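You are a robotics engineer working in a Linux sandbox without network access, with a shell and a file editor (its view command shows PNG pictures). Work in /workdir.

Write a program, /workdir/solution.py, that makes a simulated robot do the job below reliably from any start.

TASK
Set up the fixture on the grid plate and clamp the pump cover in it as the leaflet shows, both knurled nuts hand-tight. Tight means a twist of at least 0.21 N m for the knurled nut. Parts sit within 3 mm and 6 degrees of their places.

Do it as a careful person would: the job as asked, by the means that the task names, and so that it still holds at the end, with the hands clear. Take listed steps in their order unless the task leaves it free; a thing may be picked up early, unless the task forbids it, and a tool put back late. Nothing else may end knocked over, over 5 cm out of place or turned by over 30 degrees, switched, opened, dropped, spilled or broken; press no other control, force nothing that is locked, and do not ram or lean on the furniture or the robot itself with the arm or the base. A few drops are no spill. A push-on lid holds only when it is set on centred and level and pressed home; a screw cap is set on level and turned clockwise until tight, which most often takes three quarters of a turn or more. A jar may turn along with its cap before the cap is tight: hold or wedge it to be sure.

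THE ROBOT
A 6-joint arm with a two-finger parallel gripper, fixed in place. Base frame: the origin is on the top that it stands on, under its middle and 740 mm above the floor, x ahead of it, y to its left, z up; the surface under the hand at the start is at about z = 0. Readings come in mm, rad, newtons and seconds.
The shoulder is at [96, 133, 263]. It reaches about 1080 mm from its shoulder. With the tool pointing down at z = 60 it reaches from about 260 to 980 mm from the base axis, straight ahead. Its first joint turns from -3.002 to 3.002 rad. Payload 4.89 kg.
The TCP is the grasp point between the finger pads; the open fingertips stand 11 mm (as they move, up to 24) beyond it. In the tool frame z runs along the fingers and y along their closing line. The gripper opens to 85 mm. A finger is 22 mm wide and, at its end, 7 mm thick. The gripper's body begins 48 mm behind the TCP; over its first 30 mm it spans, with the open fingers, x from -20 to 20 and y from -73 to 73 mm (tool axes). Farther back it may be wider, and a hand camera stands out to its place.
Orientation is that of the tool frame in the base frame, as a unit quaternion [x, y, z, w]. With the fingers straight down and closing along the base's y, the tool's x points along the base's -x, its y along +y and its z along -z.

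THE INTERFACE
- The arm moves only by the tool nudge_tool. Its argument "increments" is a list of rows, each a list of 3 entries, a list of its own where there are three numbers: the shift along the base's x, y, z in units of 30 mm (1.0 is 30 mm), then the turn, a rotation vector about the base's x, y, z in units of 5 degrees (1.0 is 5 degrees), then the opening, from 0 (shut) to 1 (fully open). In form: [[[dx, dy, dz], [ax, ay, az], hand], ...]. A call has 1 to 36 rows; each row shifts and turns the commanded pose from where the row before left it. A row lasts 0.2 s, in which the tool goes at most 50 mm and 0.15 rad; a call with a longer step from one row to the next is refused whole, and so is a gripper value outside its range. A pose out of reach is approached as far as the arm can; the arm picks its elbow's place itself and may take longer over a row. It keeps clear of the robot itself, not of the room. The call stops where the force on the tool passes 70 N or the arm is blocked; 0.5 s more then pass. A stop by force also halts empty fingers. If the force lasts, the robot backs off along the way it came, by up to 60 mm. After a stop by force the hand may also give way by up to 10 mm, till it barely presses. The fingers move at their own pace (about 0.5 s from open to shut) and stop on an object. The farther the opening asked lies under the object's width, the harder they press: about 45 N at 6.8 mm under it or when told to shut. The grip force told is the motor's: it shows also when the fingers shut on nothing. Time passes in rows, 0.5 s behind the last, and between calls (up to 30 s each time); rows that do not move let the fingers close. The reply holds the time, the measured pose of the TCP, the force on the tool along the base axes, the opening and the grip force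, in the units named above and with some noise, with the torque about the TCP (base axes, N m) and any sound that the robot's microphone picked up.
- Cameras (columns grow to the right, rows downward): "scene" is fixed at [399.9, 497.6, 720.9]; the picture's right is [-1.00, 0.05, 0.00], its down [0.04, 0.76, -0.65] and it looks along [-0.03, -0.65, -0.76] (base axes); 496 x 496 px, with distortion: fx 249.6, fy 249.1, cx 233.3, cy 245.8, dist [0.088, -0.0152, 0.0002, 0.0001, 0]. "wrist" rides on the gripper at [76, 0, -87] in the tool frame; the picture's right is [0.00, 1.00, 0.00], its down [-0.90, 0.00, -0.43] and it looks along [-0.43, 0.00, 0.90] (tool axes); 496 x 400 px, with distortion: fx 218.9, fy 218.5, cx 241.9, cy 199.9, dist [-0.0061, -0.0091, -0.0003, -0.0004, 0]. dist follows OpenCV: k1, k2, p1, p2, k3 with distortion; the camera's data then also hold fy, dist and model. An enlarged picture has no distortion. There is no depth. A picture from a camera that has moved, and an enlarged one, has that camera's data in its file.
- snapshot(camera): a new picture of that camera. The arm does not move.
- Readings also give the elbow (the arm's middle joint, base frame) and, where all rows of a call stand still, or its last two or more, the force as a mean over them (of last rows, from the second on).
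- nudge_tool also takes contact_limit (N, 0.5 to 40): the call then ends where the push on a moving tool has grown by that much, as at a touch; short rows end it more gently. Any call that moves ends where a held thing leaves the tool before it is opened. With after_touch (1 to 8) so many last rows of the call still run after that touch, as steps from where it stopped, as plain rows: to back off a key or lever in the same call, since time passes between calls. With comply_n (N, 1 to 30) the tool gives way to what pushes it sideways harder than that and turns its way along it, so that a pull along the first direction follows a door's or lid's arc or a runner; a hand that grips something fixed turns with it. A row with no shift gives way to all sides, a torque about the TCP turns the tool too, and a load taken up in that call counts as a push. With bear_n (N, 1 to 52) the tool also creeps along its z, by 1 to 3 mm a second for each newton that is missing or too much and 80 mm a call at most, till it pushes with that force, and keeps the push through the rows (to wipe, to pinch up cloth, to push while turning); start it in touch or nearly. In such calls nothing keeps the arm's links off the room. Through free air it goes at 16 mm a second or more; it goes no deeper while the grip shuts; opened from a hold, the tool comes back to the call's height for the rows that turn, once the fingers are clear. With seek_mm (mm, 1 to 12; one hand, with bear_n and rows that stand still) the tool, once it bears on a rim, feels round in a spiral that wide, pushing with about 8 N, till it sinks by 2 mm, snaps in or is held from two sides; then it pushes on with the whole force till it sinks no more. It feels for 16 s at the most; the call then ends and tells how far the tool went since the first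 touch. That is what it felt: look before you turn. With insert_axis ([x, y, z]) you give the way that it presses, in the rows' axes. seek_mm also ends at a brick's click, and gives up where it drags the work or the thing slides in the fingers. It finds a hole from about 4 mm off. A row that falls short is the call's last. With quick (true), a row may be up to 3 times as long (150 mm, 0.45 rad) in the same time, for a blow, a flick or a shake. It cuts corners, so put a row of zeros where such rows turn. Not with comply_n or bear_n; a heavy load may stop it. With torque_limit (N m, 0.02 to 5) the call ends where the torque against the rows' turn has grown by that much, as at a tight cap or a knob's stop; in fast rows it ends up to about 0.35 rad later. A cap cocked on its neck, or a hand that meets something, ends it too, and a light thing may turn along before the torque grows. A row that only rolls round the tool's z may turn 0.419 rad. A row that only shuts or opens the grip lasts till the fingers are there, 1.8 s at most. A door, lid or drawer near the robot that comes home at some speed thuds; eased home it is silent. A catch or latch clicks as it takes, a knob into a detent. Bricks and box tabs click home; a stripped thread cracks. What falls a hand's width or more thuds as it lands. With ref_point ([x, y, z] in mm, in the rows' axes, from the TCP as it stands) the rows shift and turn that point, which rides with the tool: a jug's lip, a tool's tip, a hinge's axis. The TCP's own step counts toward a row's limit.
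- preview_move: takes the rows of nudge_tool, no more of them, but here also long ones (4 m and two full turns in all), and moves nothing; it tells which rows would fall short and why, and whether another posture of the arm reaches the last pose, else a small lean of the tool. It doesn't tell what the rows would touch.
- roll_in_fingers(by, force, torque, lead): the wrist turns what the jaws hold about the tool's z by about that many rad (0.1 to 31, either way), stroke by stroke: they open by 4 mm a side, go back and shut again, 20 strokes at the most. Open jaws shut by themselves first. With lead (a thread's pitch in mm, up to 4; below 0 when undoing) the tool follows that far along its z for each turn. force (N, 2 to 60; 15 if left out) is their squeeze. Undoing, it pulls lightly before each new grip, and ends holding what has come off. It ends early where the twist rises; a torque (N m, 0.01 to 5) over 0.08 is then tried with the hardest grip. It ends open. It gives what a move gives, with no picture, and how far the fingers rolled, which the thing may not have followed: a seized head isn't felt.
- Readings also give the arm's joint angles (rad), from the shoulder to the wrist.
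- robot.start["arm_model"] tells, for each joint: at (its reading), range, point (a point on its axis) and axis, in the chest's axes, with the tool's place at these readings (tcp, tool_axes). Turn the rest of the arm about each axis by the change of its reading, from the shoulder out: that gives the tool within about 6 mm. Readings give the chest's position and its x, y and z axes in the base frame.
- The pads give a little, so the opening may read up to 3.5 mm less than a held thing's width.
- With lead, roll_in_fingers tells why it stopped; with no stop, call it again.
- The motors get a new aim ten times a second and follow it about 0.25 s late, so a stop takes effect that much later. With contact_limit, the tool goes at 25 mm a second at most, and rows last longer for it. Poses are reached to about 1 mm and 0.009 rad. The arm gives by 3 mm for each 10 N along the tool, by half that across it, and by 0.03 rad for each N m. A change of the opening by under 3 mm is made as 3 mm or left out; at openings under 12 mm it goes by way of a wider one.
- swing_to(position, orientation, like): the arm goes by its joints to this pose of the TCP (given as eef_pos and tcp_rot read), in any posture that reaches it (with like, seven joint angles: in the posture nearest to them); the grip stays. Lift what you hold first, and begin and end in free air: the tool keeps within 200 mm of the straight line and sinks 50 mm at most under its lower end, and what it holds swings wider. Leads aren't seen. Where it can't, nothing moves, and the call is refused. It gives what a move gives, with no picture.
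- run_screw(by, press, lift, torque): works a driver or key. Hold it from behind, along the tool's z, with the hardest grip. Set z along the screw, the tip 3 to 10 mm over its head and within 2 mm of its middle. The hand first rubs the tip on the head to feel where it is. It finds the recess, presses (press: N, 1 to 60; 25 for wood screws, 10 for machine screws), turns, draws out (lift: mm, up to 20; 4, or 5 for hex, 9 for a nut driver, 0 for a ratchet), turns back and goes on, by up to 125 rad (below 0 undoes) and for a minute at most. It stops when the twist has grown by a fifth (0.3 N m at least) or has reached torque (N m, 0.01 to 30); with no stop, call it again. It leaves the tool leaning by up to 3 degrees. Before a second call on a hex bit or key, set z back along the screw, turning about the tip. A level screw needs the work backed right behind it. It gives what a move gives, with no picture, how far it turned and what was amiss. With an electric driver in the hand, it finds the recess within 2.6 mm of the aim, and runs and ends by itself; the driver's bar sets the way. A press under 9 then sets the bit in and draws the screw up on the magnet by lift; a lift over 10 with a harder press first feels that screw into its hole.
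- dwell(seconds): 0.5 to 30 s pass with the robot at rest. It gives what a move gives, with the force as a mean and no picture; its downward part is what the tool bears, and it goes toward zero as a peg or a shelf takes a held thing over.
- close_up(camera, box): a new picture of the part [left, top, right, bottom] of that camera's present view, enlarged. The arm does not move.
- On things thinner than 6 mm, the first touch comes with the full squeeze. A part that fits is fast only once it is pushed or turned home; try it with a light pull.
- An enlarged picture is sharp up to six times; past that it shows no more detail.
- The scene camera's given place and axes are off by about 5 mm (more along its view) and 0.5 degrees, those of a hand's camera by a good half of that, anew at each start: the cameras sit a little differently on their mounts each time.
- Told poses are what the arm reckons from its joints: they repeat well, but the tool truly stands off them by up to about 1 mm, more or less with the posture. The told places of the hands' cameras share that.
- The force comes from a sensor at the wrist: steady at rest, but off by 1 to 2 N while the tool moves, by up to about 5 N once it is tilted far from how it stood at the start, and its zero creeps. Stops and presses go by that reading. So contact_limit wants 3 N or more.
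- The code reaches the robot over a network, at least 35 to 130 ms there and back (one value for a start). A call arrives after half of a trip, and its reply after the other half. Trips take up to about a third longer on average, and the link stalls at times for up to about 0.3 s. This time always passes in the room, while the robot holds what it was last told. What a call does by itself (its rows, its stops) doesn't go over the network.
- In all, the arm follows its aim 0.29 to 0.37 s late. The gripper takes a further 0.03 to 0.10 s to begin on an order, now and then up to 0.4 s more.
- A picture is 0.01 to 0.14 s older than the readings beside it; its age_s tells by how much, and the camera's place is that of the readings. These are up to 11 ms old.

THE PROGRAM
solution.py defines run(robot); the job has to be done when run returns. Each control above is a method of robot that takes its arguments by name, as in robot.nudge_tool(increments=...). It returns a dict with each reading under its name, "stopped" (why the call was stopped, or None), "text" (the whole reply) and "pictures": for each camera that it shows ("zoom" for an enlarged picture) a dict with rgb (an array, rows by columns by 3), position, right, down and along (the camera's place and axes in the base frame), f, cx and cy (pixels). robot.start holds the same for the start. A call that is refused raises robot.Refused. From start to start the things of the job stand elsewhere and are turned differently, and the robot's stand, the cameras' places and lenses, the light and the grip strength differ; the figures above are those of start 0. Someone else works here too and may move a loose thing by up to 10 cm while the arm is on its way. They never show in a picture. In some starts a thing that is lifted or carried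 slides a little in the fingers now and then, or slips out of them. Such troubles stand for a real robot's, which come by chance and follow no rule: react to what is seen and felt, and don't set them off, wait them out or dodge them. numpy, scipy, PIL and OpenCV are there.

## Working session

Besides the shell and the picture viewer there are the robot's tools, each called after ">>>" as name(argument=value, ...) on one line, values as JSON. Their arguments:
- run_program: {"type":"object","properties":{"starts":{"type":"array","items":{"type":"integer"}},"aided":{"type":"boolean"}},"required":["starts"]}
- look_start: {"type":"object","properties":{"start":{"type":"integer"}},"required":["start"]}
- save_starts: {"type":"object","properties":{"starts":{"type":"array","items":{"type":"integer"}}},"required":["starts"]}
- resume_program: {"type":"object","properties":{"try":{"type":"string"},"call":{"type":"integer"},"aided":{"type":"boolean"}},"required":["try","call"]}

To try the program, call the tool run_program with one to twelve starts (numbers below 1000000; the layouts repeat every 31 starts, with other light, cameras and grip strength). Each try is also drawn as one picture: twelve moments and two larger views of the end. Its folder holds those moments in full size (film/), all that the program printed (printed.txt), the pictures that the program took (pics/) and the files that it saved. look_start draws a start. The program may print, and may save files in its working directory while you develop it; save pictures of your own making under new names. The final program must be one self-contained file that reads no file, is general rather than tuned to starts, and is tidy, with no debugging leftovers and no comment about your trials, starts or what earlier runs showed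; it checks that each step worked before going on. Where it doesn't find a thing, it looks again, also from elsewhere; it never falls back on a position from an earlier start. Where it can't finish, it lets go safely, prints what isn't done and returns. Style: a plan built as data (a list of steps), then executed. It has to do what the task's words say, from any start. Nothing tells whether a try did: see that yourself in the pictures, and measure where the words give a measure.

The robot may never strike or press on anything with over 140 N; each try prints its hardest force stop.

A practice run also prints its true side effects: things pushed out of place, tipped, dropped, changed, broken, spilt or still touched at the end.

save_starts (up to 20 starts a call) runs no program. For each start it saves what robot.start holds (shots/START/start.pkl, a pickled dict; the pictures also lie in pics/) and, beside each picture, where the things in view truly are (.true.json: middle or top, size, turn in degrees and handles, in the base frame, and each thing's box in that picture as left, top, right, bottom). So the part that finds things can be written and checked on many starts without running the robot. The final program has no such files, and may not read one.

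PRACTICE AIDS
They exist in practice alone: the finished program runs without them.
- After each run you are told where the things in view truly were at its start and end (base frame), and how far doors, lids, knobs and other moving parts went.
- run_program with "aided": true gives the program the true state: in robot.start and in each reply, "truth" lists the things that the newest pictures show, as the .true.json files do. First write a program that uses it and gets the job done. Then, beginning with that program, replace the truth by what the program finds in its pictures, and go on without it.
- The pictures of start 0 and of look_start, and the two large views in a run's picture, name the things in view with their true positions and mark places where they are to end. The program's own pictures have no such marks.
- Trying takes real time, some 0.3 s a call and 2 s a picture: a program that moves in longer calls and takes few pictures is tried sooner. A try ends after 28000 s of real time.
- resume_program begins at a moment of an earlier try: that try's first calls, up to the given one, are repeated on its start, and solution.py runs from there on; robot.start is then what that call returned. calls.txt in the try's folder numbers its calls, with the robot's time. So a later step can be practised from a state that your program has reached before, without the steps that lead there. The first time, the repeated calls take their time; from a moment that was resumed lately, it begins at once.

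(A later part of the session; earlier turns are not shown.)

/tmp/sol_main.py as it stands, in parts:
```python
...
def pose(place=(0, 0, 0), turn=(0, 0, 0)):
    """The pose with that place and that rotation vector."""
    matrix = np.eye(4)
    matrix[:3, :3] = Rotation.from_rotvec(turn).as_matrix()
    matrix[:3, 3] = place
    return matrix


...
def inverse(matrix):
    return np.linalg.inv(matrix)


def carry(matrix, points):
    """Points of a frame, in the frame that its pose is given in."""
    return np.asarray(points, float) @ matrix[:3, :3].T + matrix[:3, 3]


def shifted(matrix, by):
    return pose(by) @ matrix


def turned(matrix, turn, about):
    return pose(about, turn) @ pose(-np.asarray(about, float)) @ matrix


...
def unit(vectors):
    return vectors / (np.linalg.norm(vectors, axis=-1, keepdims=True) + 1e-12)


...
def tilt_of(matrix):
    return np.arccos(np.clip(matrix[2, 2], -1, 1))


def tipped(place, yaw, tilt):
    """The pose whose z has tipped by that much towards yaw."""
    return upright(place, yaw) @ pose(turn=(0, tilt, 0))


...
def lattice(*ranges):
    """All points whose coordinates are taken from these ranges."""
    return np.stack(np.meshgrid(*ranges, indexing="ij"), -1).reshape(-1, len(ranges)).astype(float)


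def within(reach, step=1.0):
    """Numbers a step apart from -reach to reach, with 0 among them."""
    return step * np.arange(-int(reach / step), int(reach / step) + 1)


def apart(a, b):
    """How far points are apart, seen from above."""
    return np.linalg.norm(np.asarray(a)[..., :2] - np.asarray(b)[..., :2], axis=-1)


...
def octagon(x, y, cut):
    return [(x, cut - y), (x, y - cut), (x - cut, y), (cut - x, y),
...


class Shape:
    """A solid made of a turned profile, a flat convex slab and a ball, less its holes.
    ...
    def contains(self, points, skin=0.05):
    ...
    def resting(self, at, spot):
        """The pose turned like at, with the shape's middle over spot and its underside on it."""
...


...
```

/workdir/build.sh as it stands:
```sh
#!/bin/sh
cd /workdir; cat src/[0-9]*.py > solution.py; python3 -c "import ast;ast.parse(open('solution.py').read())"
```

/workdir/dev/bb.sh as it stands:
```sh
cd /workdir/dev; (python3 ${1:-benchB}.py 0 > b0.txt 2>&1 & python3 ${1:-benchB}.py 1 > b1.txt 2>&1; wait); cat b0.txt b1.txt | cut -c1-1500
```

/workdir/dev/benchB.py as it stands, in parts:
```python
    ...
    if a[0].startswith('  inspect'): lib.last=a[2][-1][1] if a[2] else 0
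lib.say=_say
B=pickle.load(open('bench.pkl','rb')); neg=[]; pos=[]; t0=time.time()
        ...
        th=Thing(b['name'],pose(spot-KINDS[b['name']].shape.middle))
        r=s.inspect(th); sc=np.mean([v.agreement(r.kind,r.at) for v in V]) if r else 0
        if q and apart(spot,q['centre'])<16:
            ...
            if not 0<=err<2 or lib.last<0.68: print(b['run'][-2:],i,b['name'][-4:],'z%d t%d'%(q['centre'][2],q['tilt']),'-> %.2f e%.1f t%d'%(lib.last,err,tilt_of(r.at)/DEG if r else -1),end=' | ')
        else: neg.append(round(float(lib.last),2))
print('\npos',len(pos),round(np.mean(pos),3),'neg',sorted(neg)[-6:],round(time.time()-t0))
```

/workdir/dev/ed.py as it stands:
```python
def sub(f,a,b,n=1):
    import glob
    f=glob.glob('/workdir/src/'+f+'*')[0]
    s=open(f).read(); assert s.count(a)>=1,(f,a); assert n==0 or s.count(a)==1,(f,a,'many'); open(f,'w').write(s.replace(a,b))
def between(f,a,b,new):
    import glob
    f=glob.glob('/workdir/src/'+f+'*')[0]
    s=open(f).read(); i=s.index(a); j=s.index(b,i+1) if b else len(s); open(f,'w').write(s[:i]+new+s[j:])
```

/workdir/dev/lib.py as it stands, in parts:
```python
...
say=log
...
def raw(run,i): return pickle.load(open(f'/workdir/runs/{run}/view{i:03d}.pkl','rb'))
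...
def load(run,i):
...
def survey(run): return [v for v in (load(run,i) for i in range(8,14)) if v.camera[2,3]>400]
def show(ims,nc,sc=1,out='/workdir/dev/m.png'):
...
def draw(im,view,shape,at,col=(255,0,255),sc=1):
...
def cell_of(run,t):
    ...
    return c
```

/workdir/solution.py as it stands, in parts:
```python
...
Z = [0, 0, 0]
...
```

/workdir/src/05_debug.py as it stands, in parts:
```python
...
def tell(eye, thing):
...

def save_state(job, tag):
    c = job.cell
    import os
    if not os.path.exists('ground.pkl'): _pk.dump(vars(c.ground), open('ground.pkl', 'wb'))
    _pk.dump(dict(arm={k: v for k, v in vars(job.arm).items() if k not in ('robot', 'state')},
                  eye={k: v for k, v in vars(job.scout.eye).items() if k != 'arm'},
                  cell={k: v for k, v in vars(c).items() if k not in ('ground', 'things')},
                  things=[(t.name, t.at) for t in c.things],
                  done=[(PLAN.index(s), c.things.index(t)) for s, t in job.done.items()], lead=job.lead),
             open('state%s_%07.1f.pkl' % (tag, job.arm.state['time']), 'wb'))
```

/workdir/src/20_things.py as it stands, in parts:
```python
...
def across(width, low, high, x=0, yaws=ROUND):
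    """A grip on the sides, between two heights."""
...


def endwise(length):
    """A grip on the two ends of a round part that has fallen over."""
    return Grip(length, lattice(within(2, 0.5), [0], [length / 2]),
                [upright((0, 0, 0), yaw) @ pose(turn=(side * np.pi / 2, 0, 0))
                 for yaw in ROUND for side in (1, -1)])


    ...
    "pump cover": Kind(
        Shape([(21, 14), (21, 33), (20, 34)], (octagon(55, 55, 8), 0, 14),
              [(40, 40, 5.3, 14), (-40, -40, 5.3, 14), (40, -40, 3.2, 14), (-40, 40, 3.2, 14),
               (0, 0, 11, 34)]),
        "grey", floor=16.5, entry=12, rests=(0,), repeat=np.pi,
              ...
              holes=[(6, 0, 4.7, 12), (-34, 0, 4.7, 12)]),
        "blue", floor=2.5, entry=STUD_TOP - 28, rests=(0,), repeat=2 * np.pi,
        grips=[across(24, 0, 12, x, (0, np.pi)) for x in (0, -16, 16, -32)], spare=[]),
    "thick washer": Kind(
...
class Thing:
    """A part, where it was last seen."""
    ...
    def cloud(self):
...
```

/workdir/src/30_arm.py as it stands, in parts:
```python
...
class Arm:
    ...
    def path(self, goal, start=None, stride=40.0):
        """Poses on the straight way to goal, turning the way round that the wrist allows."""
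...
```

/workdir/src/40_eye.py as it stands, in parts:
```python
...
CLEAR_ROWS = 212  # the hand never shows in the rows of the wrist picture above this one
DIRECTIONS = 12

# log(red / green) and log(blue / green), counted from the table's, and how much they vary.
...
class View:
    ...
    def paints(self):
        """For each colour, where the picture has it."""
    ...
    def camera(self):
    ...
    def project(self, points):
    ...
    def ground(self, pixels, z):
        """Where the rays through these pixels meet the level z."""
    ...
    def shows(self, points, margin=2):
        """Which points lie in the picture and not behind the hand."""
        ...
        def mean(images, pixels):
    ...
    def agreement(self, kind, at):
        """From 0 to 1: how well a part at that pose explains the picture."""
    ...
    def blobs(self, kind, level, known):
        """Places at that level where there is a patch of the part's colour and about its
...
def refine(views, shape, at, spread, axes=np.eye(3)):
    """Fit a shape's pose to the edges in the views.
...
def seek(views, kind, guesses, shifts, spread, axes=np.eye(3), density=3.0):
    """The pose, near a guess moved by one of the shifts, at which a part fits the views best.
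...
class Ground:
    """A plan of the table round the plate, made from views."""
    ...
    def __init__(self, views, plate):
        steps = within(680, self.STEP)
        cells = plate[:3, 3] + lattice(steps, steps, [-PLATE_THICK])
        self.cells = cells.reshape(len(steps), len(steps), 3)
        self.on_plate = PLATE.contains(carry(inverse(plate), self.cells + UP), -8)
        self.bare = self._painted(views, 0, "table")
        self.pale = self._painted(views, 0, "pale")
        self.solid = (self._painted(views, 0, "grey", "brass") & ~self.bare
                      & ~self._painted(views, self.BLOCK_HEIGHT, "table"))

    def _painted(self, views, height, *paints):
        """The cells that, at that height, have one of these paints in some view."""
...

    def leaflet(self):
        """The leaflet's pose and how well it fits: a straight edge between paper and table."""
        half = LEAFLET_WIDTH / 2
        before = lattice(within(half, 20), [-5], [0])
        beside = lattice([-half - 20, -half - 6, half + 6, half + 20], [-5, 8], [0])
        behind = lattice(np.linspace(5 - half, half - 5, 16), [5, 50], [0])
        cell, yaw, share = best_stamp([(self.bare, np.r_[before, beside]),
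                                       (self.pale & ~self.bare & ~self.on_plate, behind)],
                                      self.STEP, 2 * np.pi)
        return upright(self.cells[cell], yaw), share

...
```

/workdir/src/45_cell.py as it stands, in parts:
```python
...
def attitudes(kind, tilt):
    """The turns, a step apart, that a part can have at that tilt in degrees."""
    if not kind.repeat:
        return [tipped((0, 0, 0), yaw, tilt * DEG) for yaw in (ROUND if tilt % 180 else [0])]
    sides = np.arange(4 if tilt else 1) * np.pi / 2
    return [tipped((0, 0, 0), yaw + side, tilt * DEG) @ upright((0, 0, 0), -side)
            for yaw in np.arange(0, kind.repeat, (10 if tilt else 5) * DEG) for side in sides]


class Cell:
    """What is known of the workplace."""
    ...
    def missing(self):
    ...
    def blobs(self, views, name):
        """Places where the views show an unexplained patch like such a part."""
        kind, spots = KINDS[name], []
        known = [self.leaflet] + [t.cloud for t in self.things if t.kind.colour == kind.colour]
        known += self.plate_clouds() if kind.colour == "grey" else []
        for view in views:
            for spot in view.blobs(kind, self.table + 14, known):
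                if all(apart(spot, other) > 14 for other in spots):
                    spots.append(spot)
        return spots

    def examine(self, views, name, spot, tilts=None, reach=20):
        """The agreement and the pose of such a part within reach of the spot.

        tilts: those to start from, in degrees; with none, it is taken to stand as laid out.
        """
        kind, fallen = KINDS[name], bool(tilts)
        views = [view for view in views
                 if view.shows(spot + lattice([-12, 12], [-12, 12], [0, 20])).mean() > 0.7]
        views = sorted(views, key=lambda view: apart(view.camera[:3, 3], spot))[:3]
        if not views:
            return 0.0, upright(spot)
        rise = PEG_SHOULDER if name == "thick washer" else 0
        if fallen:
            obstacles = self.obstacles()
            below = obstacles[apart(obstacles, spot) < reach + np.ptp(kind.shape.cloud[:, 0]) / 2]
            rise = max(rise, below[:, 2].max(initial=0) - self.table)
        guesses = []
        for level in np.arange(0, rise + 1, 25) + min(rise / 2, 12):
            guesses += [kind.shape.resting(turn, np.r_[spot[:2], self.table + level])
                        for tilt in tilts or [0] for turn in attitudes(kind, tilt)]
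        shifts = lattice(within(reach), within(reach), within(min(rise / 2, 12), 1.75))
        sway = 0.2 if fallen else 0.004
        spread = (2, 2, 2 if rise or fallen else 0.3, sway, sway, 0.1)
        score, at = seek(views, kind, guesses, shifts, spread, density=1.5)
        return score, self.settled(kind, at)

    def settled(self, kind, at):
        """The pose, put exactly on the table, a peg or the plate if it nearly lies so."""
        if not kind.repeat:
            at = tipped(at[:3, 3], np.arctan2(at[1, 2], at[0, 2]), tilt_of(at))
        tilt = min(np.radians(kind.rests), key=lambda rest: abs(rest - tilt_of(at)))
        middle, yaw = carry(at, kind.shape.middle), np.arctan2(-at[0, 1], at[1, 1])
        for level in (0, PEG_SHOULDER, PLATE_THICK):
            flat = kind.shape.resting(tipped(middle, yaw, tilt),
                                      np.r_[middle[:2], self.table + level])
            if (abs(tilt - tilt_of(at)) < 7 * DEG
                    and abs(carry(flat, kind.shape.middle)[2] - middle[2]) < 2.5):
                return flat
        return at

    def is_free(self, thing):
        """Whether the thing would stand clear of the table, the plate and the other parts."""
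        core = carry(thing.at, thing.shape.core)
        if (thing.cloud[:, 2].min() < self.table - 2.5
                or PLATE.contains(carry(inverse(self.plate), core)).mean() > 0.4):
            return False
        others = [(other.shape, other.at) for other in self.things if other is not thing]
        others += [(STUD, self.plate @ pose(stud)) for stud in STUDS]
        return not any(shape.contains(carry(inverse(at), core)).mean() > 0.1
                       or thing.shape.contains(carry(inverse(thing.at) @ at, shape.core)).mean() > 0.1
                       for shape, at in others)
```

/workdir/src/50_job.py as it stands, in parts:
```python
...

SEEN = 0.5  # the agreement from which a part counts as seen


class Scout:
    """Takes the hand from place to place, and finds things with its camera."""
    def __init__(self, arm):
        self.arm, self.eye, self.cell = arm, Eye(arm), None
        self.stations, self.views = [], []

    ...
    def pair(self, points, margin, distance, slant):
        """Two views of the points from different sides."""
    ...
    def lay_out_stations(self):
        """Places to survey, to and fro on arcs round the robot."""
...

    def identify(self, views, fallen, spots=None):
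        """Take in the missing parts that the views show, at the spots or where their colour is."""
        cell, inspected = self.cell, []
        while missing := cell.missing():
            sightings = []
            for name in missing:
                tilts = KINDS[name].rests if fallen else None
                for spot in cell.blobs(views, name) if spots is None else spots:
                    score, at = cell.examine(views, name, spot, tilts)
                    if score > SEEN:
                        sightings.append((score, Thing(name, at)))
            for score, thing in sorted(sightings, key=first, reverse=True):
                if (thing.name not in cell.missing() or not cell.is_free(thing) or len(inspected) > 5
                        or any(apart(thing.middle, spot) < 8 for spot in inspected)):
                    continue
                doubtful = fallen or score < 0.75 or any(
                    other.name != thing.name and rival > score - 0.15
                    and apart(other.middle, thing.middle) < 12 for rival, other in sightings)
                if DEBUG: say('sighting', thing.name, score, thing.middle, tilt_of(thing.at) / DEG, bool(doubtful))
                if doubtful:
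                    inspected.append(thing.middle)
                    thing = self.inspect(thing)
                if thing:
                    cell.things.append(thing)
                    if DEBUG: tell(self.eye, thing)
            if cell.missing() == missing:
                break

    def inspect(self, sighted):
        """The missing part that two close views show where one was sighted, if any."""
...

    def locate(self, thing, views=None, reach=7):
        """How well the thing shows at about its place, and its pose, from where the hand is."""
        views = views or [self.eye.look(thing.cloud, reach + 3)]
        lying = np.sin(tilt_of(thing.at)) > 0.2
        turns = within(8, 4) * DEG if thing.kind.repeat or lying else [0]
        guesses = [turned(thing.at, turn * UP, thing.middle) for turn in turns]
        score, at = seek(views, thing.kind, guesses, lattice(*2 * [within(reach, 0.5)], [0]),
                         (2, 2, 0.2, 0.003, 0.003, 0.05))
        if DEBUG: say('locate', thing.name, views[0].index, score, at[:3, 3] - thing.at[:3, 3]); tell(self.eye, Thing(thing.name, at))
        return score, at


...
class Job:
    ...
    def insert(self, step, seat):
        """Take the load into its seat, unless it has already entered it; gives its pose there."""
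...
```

```bash
cd /workdir/dev && cat > t.py <<'E'
from lib import *
import lib; lib.say=lambda *a:None
B=pickle.load(open('bench.pkl','rb')); ims=[]
for key in sys.argv[1:]:
    r,i=key.split('/'); i=int(i)
    b=next(b for b in B if b['run'][-2:]==r and i in [j for j,q in b['ins']]); c=cell_of(b['run'],b['t'])
    V=[load(b['run'],j) for j in (i,i+1)]
    rays=[(v.camera[:3,3],unit(v.ground(v.size/2,0)-v.camera[:3,3])) for v in V]
    A=sum(np.eye(3)-np.outer(d,d) for o,d in rays); spot=np.linalg.solve(A,sum((np.eye(3)-np.outer(d,d))@o for o,d in rays))
    s=Scout.__new__(Scout); s.cell=c; s.pair=lambda *a:V; lib.SEEN=0.1
    th=s.inspect(Thing(b['name'],pose(spot-KINDS[b['name']].shape.middle)))
    print(key,spot,[(q['centre'],q['tilt']) for v in V for q in v.truth if q['name']==b['name'] and apart(q['centre'],spot)<40],th.middle,round(tilt_of(th.at)/DEG),[round(v.agreement(th.kind,th.at),2) for v in V])
    for v in V:
        im=v.rgb.copy(); draw(im,v,th.shape,th.at,(0,255,0)); ims.append(im)
show(ims,4,0.75)
E
python3 t.py 10/115 14/60 15/82 14/180
```

```text
10/115 [ 745.08 -175.41    8.62] [([744.0, -177.0, 9.0], 93), ([744.0, -177.0, 9.0], 93)] [ 744.81 -175.55    8.14] 93 [np.float64(0.5), np.float64(0.57)]
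14/60 [ 625.31 -401.24    9.46] [([620.0, -405.0, 10.0], 90), ([620.0, -405.0, 10.0], 90)] [ 621.57 -404.05    9.66] 90 [np.float64(0.5), np.float64(0.44)]
15/82 [ 758.47 -144.62   10.5 ] [([755.0, -149.0, 29.0], 76), ([755.0, -149.0, 29.0], 76)] [ 757.46 -151.99   34.23] 22 [np.float64(0.49), np.float64(0.3)]
14/180 [ 600.8  -176.81   65.91] [] [ 600.82 -177.17   66.42] 168 [np.float64(0.74), np.float64(0.76)]
```

View /workdir/dev/m.png

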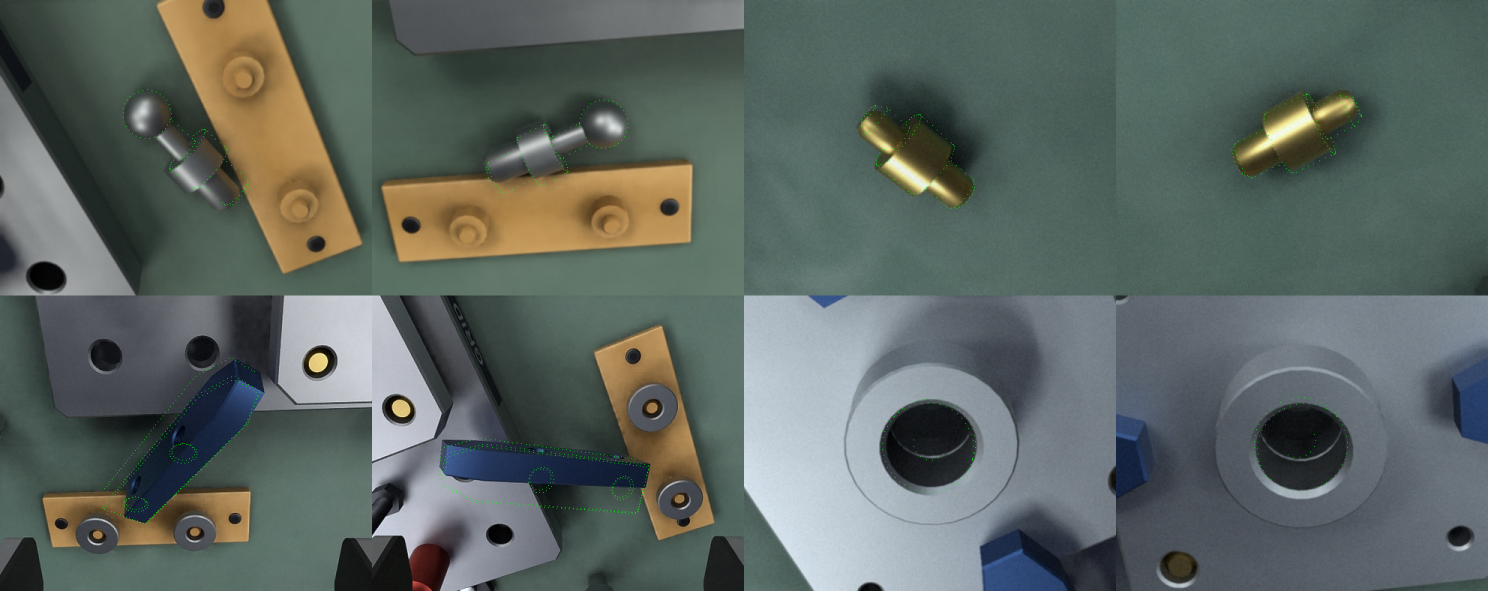

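```bash
cd /workdir && python3 - <<'E'
import sys; sys.path.insert(0,'dev')
from ed import *
sub('20','''        Shape([(21, 14), (21, 33), (20, 34)], (octagon(55, 55, 8), 0, 14),
              [(40, 40, 5.3, 14), (-40, -40, 5.3, 14), (40, -40, 3.2, 14), (-40, 40, 3.2, 14),
               (0, 0, 11, 34)]),''','''        Shape([(21, 14), (21, 33), (20, 34), (11.4, 34)], (octagon(55, 55, 8), 0, 14),
              [(40, 40, 5.3, 14), (-40, -40, 5.3, 14), (40, -40, 3.2, 14), (-40, 40, 3.2, 14)]),''')
E
cd dev && cat > t2.py <<'E'
from lib import *
import lib; lib.say=lambda *a:None; lib.tell=lambda *a:None
B=pickle.load(open('bench.pkl','rb')); ims=[]
for key in sys.argv[1:]:
    r,i=key.split('/'); i=int(i)
    b=next(b for b in B if b['run'][-2:]==r and i in [j for j,q in b['ins']]); c=cell_of(b['run'],b['t'])
    q=dict(b['ins'])[i]; k=KINDS[b['name']]
    V=[load(b['run'],j) for j in (i,i+1)]
    best=[]
    for yaw in np.arange(0,360,3):
        at=tipped((0,0,0),yaw*DEG,q['tilt']*DEG); at=shifted(at,np.array(q['centre'])-carry(at,k.shape.middle)-.3*UP)
        best.append((np.mean([v.agreement(k,at) for v in V]),at))
    s,at=max(best,key=first); r=refine(V,k.shape,at,(2,2,2,.2,.2,.1))
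    print(key,round(s,2),[round(v.agreement(k,r),2) for v in V],carry(r,k.shape.middle),q['centre'],round(tilt_of(r)/DEG),round(np.degrees(np.arctan2(r[1,2],r[0,2]))))
    for v in V:
        r1=refine([v],k.shape,at,(2,2,.2,.02,.02,.1)); print('   single',round(v.agreement(k,r1),2),carry(r1,k.shape.middle),round(np.degrees(np.arctan2(r1[1,2],r1[0,2]))))
E
python3 t2.py 10/115 14/60 14/73
```

```text
10/115 0.66 [np.float64(0.66), np.float64(0.71)] [ 744.07 -177.12    8.41] [744.0, -177.0, 9.0] 93 152
   single 0.68 [ 744.15 -177.18    8.67] 152
   single 0.71 [ 743.82 -177.15    8.65] 152
14/60 0.44 [np.float64(0.7), np.float64(0.65)] [ 620.85 -404.78    9.38] [620.0, -405.0, 10.0] 90 140
   single 0.7 [ 620.84 -404.64    9.68] 140
   single 0.64 [ 620.74 -404.82    9.66] 140
14/73 0.34 [np.float64(0.71), np.float64(0.61)] [ 590.65 -361.64    9.86] [590.0, -361.0, 10.0] 90 108
   single 0.71 [ 590.65 -361.74    9.68] 108
   single 0.62 [ 590.71 -361.61    9.71] 108
```

```bash
cd /workdir/dev && cat > benchA.py <<'E'
from lib import *
import time, lib
lib.say=lambda *a:None; lib.tell=lambda *a:None
B=pickle.load(open('bench.pkl','rb')); t0=time.time(); out=[]
class Found(Exception): pass
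for b in B[int(sys.argv[1])::2]:
    c=cell_of(b['run'],b['t']); q=b['truth']; V=[load(b['run'],j) for j in b['wide']]
    if not any(v.shows(np.array(q['centre'])) for v in V): continue
    s=Scout.__new__(Scout); s.cell=c; s.eye=V[0].eye; spots=[]
    def insp(th):
        spots.append(th.middle)
        if apart(th.middle,q['centre'])<13: raise Found
    s.inspect=insp; t1=time.time()
    try: s.identify(V,True); r='MISS'
    except Found: r=''
    if r or len(spots)>1 or time.time()-t1>15: print(b['run'][-2:],b['wide'][0],b['name'][-4:],'z%d t%d'%(q['centre'][2],q['tilt']),r,len(spots),'%ds'%(time.time()-t1),end=' | ')
    out.append(len(spots))
print('\n',len(out),np.mean(out),round(time.time()-t0))
E
sh bb.sh benchA
```

```text
10 77 trap z6 t180 MISS 0 1s | 11 138 sher z3 t0 MISS 0 1s | 11 161  nut z80 t0 MISS 1 2s | 12 51  pin z32 t90 MISS 0 0s | 12 72  pin z10 t87 MISS 1 1s | 13 29  pad z10 t90 MISS 2 2s | 13 211  pin z10 t90 MISS 1 0s | 13 257 over z35 t15 MISS 0 2s | 14 69  pin z10 t90 MISS 0 0s | 14 176 sher z3 t0 MISS 0 1s | 15 142 trap z29 t76 MISS 0 8s | 
 23 0.7391304347826086 38
12 39  pin z10 t90  2 0s | 12 64  pin z10 t87 MISS 1 1s | 12 139  nut z31 t180 MISS 0 0s | 13 202  pad z22 t0 MISS 0 0s | 14 41  pin z10 t90 MISS 0 0s | 14 187 sher z3 t0 MISS 0 1s | 
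 21 0.8571428571428571 29
```

```bash
cd /workdir/dev && cat > t3.py <<'E'
from lib import *
B=pickle.load(open('bench.pkl','rb')); ims=[]
for key in sys.argv[1:]:
    r,i=key.split('/'); i=int(i)
    b=next(b for b in B if b['run'][-2:]==r and b['wide'][0]==i); c=cell_of(b['run'],b['t']); q=b['truth']; k=KINDS[b['name']]
    V=[load(b['run'],j) for j in b['wide']]; p=np.array(q['centre'])
    sp=[s for s in c.blobs(V,b['name']) if apart(s,p)<30]; res=[]
    for s in sp:
        sc,at=c.examine(V,b['name'],s,k.rests); th=Thing(b['name'],at); res.append('d%d s%.2f e%d %s'%(apart(s,p),sc,np.linalg.norm(th.middle-p),c.is_free(th)))
    print(key,b['name'],[bool(v.shows(p)) for v in V],[any(t['centre']==q['centre'] for t in v.truth) for v in V],res)
    for v in V:
        u=v.project(p); im=cv2.getRectSubPix(v.rgb,(80,80),tuple(u.tolist())); m=cv2.getRectSubPix(v.paints[k.colour],(80,80),tuple(u.tolist()))
        ims.append(np.vstack([im,np.dstack([m*255]*3)]))
show(ims,12,1.5)
E
python3 t3.py 10/77 11/138 11/161 12/51 12/72 13/211 13/257 14/69 14/176 15/142 12/64 12/139 13/202 14/41 14/187
```

```text
10/77 clamp strap [True, True] [True, True] ['d5 s0.97 e1 False']
11/138 thick washer [True, True] [True, True] ['d1 s0.96 e0 False']
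11/161 knurled nut [True, True] [True, True] []
12/51 locating pin [True, True] [True, True] ['d3 s0.68 e15 False']
12/72 locating pin [True, True] [True, True] ['d18 s0.62 e25 True']
13/211 locating pin [True, True] [True, True] ['d3 s0.74 e6 False']
13/257 pump cover [True, True] [True, True] ['d18 s0.96 e3 False']
14/69 locating pin [True, True] [True, True] ['d1 s0.49 e10 True']
14/176 thick washer [True, True] [True, True] ['d1 s0.95 e2 False']
15/142 clamp strap [True, True] [True, True] ['d9 s0.54 e22 False']
12/64 locating pin [True, True] [True, True] ['d14 s0.59 e23 True', 'd12 s0.59 e8 False']
12/139 knurled nut [True, True] [True, True] []
13/202 rest pad [True, True] [True, True] []
14/41 locating pin [True, True] [True, True] ['d1 s0.50 e7 False']
14/187 thick washer [True, True] [True, True] ['d1 s0.86 e1 False']
```

View /workdir/dev/m.png

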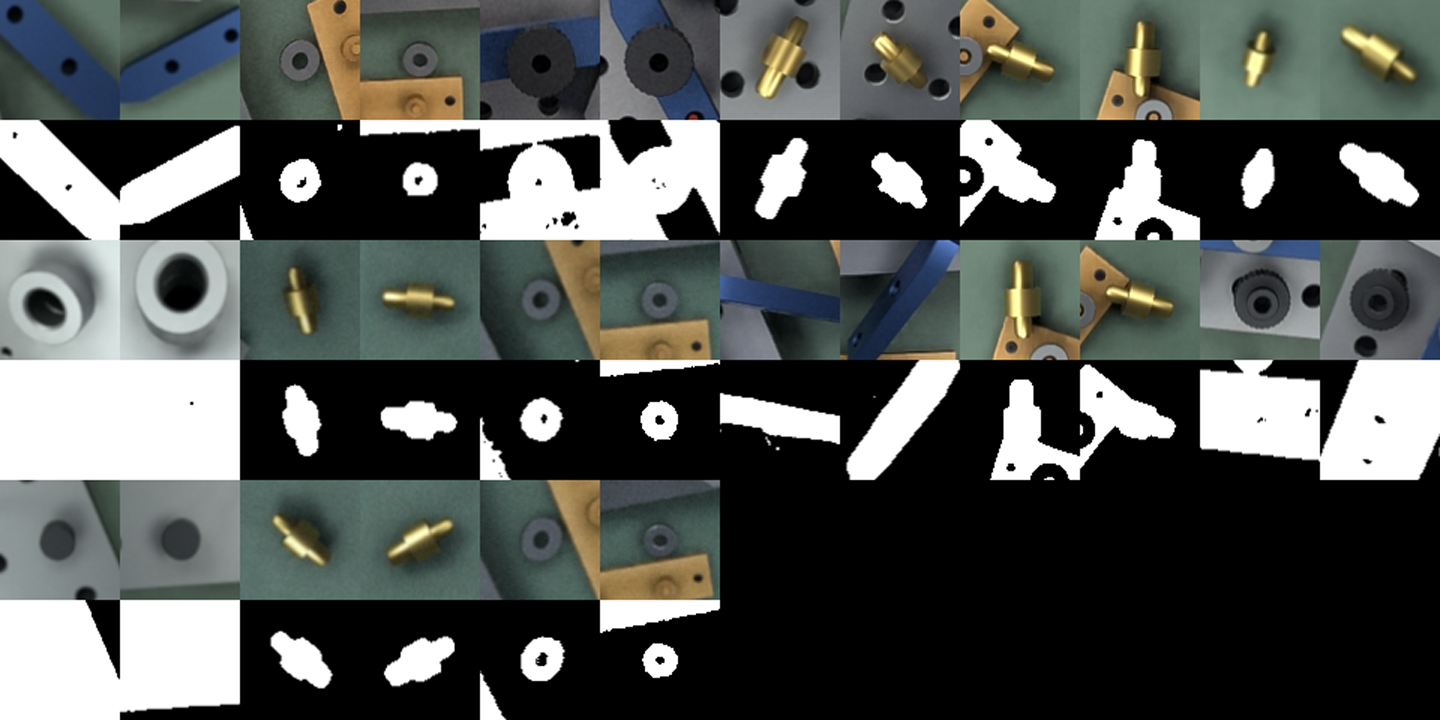

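```bash
cd /workdir && python3 - <<'E'
import sys; sys.path.insert(0,'dev')
from ed import *
sub('20','''"blue", floor=2.5, entry=STUD_TOP - 28, rests=(0,), repeat=2 * np.pi,
        grips=[across(24, 0, 12, x, (0, np.pi)) for x in (0, -16, 16, -32)], spare=[]),''',
'''"blue", floor=2.5, entry=STUD_TOP - 28, rests=(0, 90), repeat=2 * np.pi,
        grips=[across(24, 0, 12, x, (0, np.pi)) for x in (0, -16, 16, -32)], spare=[endwise(12)]),''')
sub('20','"""A grip on the two ends of a round part that has fallen over."""','"""A grip on the top and the bottom of a part that has fallen on its side."""')
sub('45','''    sides = np.arange(4 if tilt else 1) * np.pi / 2
''','''    sides = np.linspace(0, 2 * np.pi, max(round(20 * np.sin(tilt * DEG)), 1), endpoint=False)
''')
between('45','''        if not kind.repeat:
            at = tipped(at[:3, 3]''','''            if (abs(tilt - tilt_of(at))''','''        if not kind.repeat:
            at = tipped(at[:3, 3], np.arctan2(at[1, 2], at[0, 2]), tilt_of(at))
        tilt = min(np.radians(kind.rests), key=lambda rest: abs(rest - tilt_of(at)))
        middle = carry(at, kind.shape.middle)
        righted = turned(at, unit(np.cross(UP, at[:3, 2])) * (tilt - tilt_of(at)), middle)
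        for level in (0, PEG_SHOULDER, PLATE_THICK):
            flat = kind.shape.resting(righted, np.r_[middle[:2], self.table + level])
''')
sub('40','''        self.solid = (''','''        self.patches = {colour: self.cells[self._painted(views, BLOB_HEIGHT, colour)]
                        for colour in HUES if colour != "table"}
        self.solid = (''')
sub('40','''    def leaflet(self):''','''    def is_new(self, spot, colour):
        """Whether there was nothing of that colour at the spot when the plan was made."""
        return apart(self.patches[colour], spot).min(initial=np.inf) > 6

    def leaflet(self):''')
sub('40','DIRECTIONS = 12\n','DIRECTIONS = 12  # that the edges in a picture are sorted into\nBLOB_HEIGHT = 14  # over the table, at which a patch of colour is taken to lie\n')
sub('45','self.table + 14, known','self.table + BLOB_HEIGHT, known')
between('50','    def identify(self, views, fallen, spots=None):','    def locate(self','''    def sightings(self, views, fallen, spots):
        """Missing parts that seem to be at the spots, or else where their colour is, best first."""
        cell, found = self.cell, []
        for name in cell.missing():
            kind = KINDS[name]
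            tilts = kind.rests[:1 if kind.repeat else None] if fallen else None
            for spot in cell.blobs(views, name) if spots is None else spots:
                score, at = cell.examine(views, name, spot, tilts)
                thing = Thing(name, at)
                if fallen and spots is None and cell.ground.is_new(spot, kind.colour):
                    found.append((score + 1, thing if score > CLEAR else Thing(name, pose(spot))))
                elif score > SEEN and cell.is_free(thing, 10 if fallen else 2.5):
                    found.append((score, thing))
        return sorted(found, key=first, reverse=True)

    def identify(self, views, fallen, spots=None):
        """Take in the missing parts that the views show, looking closely where there is doubt."""
        cell, most_looks = self.cell, len(self.inspected) + 5
        while missing := cell.missing():
            sightings = self.sightings(views, fallen, spots)
            for score, thing in sightings:
                if (thing.name not in cell.missing() or not (fallen or cell.is_free(thing))
                        or any(apart(thing.middle, spot) < 8 for spot in self.inspected)):
                    continue
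                doubtful = fallen or score < CLEAR or any(
                    other.name != thing.name and rival > score - 0.15
                    and apart(other.middle, thing.middle) < 12 for rival, other in sightings)
                if DEBUG: say('sighting', thing.name, score, thing.middle, tilt_of(thing.at) / DEG, bool(doubtful))
                if not doubtful:
                    cell.things.append(thing)
                elif len(self.inspected) < most_looks:
                    self.inspected.append(thing.middle)
                    cell.things += self.inspect(thing)
            if cell.missing() == missing:
                break

    def inspect(self, sighted):
        """The missing part that two close views show where one was sighted, as a list."""
        cell, spot, fits = self.cell, sighted.middle, []
        views = self.pair(spot, 28 + np.ptp(sighted.shape.cloud, axis=0).max() / 2, 200, 22)
        names = [name for name in cell.missing() if KINDS[name].colour == sighted.kind.colour]
        for stage in range(3):
            for name in names:
                kind = KINDS[name]
                slants = [(12, 24), range(36, kind.rests[-1] or 50, 14)]
                slants = slants if kind.repeat else [range(15, 180, 25), []]
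                for tilt in [kind.rests, *slants][stage]:
                    score, at = cell.examine(views, name, spot, [tilt], polish=True)
                    if cell.is_free(Thing(name, at)):
                        fits.append((score, Thing(name, at)))
            score, thing = max(fits, key=first, default=(0, None))
            if score > CLEAR:
                break
        if DEBUG: say('  inspect', views[0].index, [(t.name[-3:], round(float(s), 2), round(tilt_of(t.at) / DEG)) for s, t in sorted(fits, key=first)[-4:]])
        if DEBUG: thing and tell(views[0].eye, thing)
        return [thing] if score > SEEN + 0.07 else []

    def search(self, lead):
        """Look for the missing parts round the lead, then on the plate, then everywhere."""
        cell, self.inspected = self.cell, []
        lead = cell.plate[:3, 3] if lead is None else lead
        views = self.pair(np.r_[lead[:2], cell.table], 170, 380, 10)
        self.identify(views, fallen=True)
        self.identify(views, True, [np.r_[lead[:2], cell.table + 10]])
        if cell.missing():
            views = self.pair(carry(cell.plate, GRID), 45, 300, 12)
            self.identify(views, fallen=True)
            spots = carry(cell.plate, lattice(within(160, 40), within(60, 30), [10]))
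            self.identify(views, True, spots)
        if cell.missing():
            self.lay_out_stations()
        for reach in (500, 800):
            if cell.missing():
                self.survey(reach)
                self.identify(self.views, fallen=True)

''')
sub('50','SEEN = 0.5  # the agreement from which a part counts as seen\n','SEEN = 0.5  # the agreement from which a part counts as seen\nCLEAR = 0.75  # and that from which there is no doubt of it\n')
sub('50','self.stations, self.views = [], []','self.stations, self.views, self.inspected = [], [], []')
sub('45','def examine(self, views, name, spot, tilts=None, reach=20):','def examine(self, views, name, spot, tilts=None, polish=False):')
sub('45','''"""The agreement and the pose of such a part within reach of the spot.''','''"""The agreement and the pose of such a part near the spot.''')
sub('45','kind, fallen = KINDS[name], bool(tilts)','kind, fallen, reach = KINDS[name], bool(tilts), 20')
sub('45','''        return score, self.settled(kind, at)
''','''        if polish and score > 0.35:
            guesses = [turned(at, turn * UP, carry(at, kind.shape.middle))
                       for turn in within(8, 4) * DEG]
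            shifts = lattice(within(3, 0.5), within(3, 0.5), within(3))
            score, at = max((score, at), seek(views, kind, guesses, shifts, spread), key=first)
        return score, self.settled(kind, at)
''')
between('45','    def is_free(self, thing):','        others = [','''    def is_free(self, thing, slack=2.5):
        """Whether the thing would stand clear of the table, the plate and the other parts."""
        core = carry(thing.at, thing.shape.core)
        if (thing.cloud[:, 2].min() < self.table - slack
                or PLATE.contains(carry(inverse(self.plate), core + slack * UP)).mean() > 0.3):
            return False
''')
E
cat >> dev/lib.py <<'E'
_cell_of=cell_of; _grounds={}
def cell_of(run,t):
    c=_cell_of(run,t)
    if not hasattr(c.ground,'patches'):
        if run not in _grounds: _grounds[run]=Ground([v for v in (load(run,i) for i in range(2,29)) if v.camera[2,3]>420 and raw(run,v.index)['time']<100],c.plate)
        c.ground=_grounds[run]
    return c
E
cd dev && sed -i 's/s.eye=V\[0\].eye; spots=\[\]/s.eye=V[0].eye; spots=[]; s.inspected=[]/; s/raise Found$/raise Found\n        return []/; s/<13: raise/<19: raise/' benchA.py && sed -i 's/r=s.inspect(th);/r=(s.inspect(th)+[None])[0];/; s/^lib.say=_say/lib.say=_say; lib.tell=lambda *a:None/' benchB.py && sh bb.sh benchA; sh bb.sh
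```

```text
11 161  nut z80 t0 MISS 2 2s | 
 23 1.0434782608695652 51
12 139  nut z31 t180 MISS 0 0s | 13 202  pad z22 t0 MISS 0 0s | 
 21 0.9047619047619048 43
10 115 ball z9 t93 -> 0.64 e0.9 t93 | 14 73  pin z10 t90 -> 0.66 e1.0 t90 | 
pos 23 0.828 neg [0.5, 0.51, 0.52, 0.52, 0.58, 0.6] 305

pos 23 0.85 neg [0.49, 0.52, 0.53, 0.61, 0.62, 0.85] 266
```

```bash
cd /workdir/dev && sed -i "s/        else: neg.append(round(float(lib.last),2))/        else:\n            neg.append(round(float(lib.last),2))\n            if lib.last>0.55: print('NEG',b['run'][-2:],i,b['name'][-4:],lib.last,end=' | ')/" benchB.py && sh bb.sh | grep -o "NEG[^|]*" | tr '\n' ' '; sed -i 's/th=s.inspect(\(.*\))$/th=s.inspect(\1)[0]/; s/lib.SEEN=0.1/lib.SEEN=0.1; lib.tell=lambda *a:None/' t.py
```

```text
NEG 13 39  pad 0.6  NEG 13 127  pad 0.58  NEG 11 222  pad 0.85  NEG 13 84  pad 0.61  NEG 13 140  pad 0.62  
```

```bash
cd /workdir/dev && python3 t.py 13/140 11/222 | cut -c1-200
```

```text
13/140 [429.82 -96.79  30.58] [] [ 450.87 -105.82    8.77] 72 [np.float64(0.56), np.float64(0.5)]
11/222 [ 625.93 -192.8    30.29] [([626.0, -193.0, 30.0], 79), ([626.0, -193.0, 30.0], 79)] [ 625.92 -192.67   30.73] 79 [np.float64(0.8), np.float64(0.86)]
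```

View /workdir/dev/m.png

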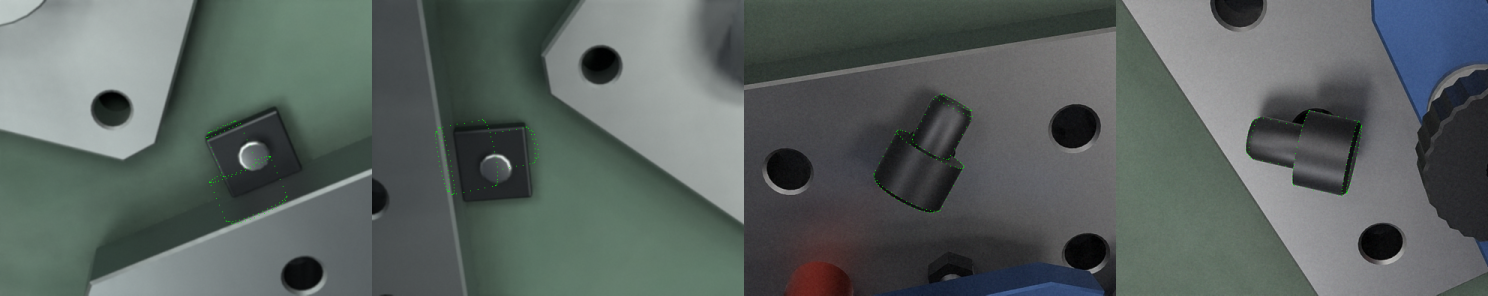

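```bash
cd /workdir && python3 - <<'E'
import sys; sys.path.insert(0,'dev')
from ed import *
sub('45','''        others += [(STUD, self.plate @ pose(stud)) for stud in STUDS]''','''        others += [(PLATE_TABS, self.plate)] + [(STUD, self.plate @ pose(stud)) for stud in STUDS]''')
sub('50','score > SEEN + 0.07 else','score > SEEN + 0.06 else')
sub('05','''def save_state(job, tag):
    c = job.cell
    import os
''','''def save_state(job, tag):
    c = job.cell
    import os, resource, time
    say('      mem', resource.getrusage(0).ru_maxrss // 1024, 'cpu', time.process_time())
''')
E
for f in runs/02[39]_*/log.txt; do echo -n "${f:5:11}: "; grep -A40 "===== pump cover" $f | grep -A4 "^depth" | head -5 | awk '/^depth/{printf "%s ",$0} /comply/{print $9,$10,$11,$12,$13,$14,$15}' | tr '\n' ' '; echo; done | cut -c1-200
```

```text
023_start3/: depth [0.37, 0.04, 0.08] end 0.39 
023_start5/: depth [0.03, -0.14, -0.83] end 0.68 
023_start6/: depth [-0.44, 0.14, -0.64] end 0 
023_start7/: depth [0.82, 0.03, -0.55] end 0.51 
023_start8/: depth [0.29, 0.29, 0.08] end 0 
023_start9/: depth [0.16, -0.17, 0.06] end 0.86 
029_start10: depth [0.09, -0.62, -0.48] end 1.31 -1]} 247.5 [601.0, -177.6, 72.3] [1.2, -0.3, -1]} 249.2 [601.0, -177.5, 72.2] [-1.6, 1.3, 
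029_start11: depth [-0.61, -0.6, 0.02] end 0.31 -1]} 520.1 [597.7, -109.5, 75.4] [1.6, -2.0, -1]} 521.8 [597.9, -109.5, 75.3] [0.8, -1.3, 
029_start12: depth [0.02, -0.14, -0.34] end 0.4 -1]} 455.5 [550.1, -299.9, 74.0] [1.3, 0.3, -1]} 457.2 [550.1, -300.0, 73.9] [2.1, -1.6, 
029_start13: 
029_start14: depth [0.1, 0.12, -0.1] end 0 -1]} 374.0 [601.5, -176.6, 74.8] [0.8, 1.1, -1]} 375.7 [601.5, -176.6, 74.8] [0.5, 1.3, 
029_start15: depth [0.59, 0.69, -0.2] end 0 -1]} 266.3 [637.4, -141.8, 74.5] [-1.3, 0.7, -1]} 268.0 [637.4, -141.8, 74.5] [-1.3, 0.9, 
```

```bash
cd /workdir && sh build.sh && cat >> solution.py <<'E'


# ---- experiment: the cover is seated at the end of its play; stop after the first nut
del PLAN[12:]
PLAN_NAMES = PLAN[:]
_lower, _missing = Job.lower, Cell.missing
Cell.missing = lambda self: Counter([s.kind for s in PLAN] + ['knurled nut', 'datum ball']) - Counter(t.name for t in self.things)
def _low(self, step, at):
    if step.action == 'press':
        a = np.random.default_rng(int(abs(self.cell.plate[0, 3] * 1000))).random() * 2 * np.pi
        off = self.cell.plate[:3, :3] @ (1.2 * np.cos(a), 1.2 * np.sin(a), 0)
        ok = _lower(self, step, at)
        self.arm.go(shifted(self.arm.at, (off + (at @ inverse(self.load.held))[:3, 3] - self.arm.at[:3, 3]) * (1, 1, 0)), stride=0.4)
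        print('offset', round(a / DEG), (self.arm.at - at @ inverse(self.load.held))[:2, 3].round(2), self.arm.state['contact_force'])
        return ok
    return _lower(self, step, at)
Job.lower = _low
_call = Arm.call
def _c(self, control, **k):
    s = _call(self, control, **k)
    if 'thud, thud' in s['text']:
        print('BLOW', control, s['time']); raise SystemExit
    return s
Arm.call = _c
E
```

```text
(no output)
```

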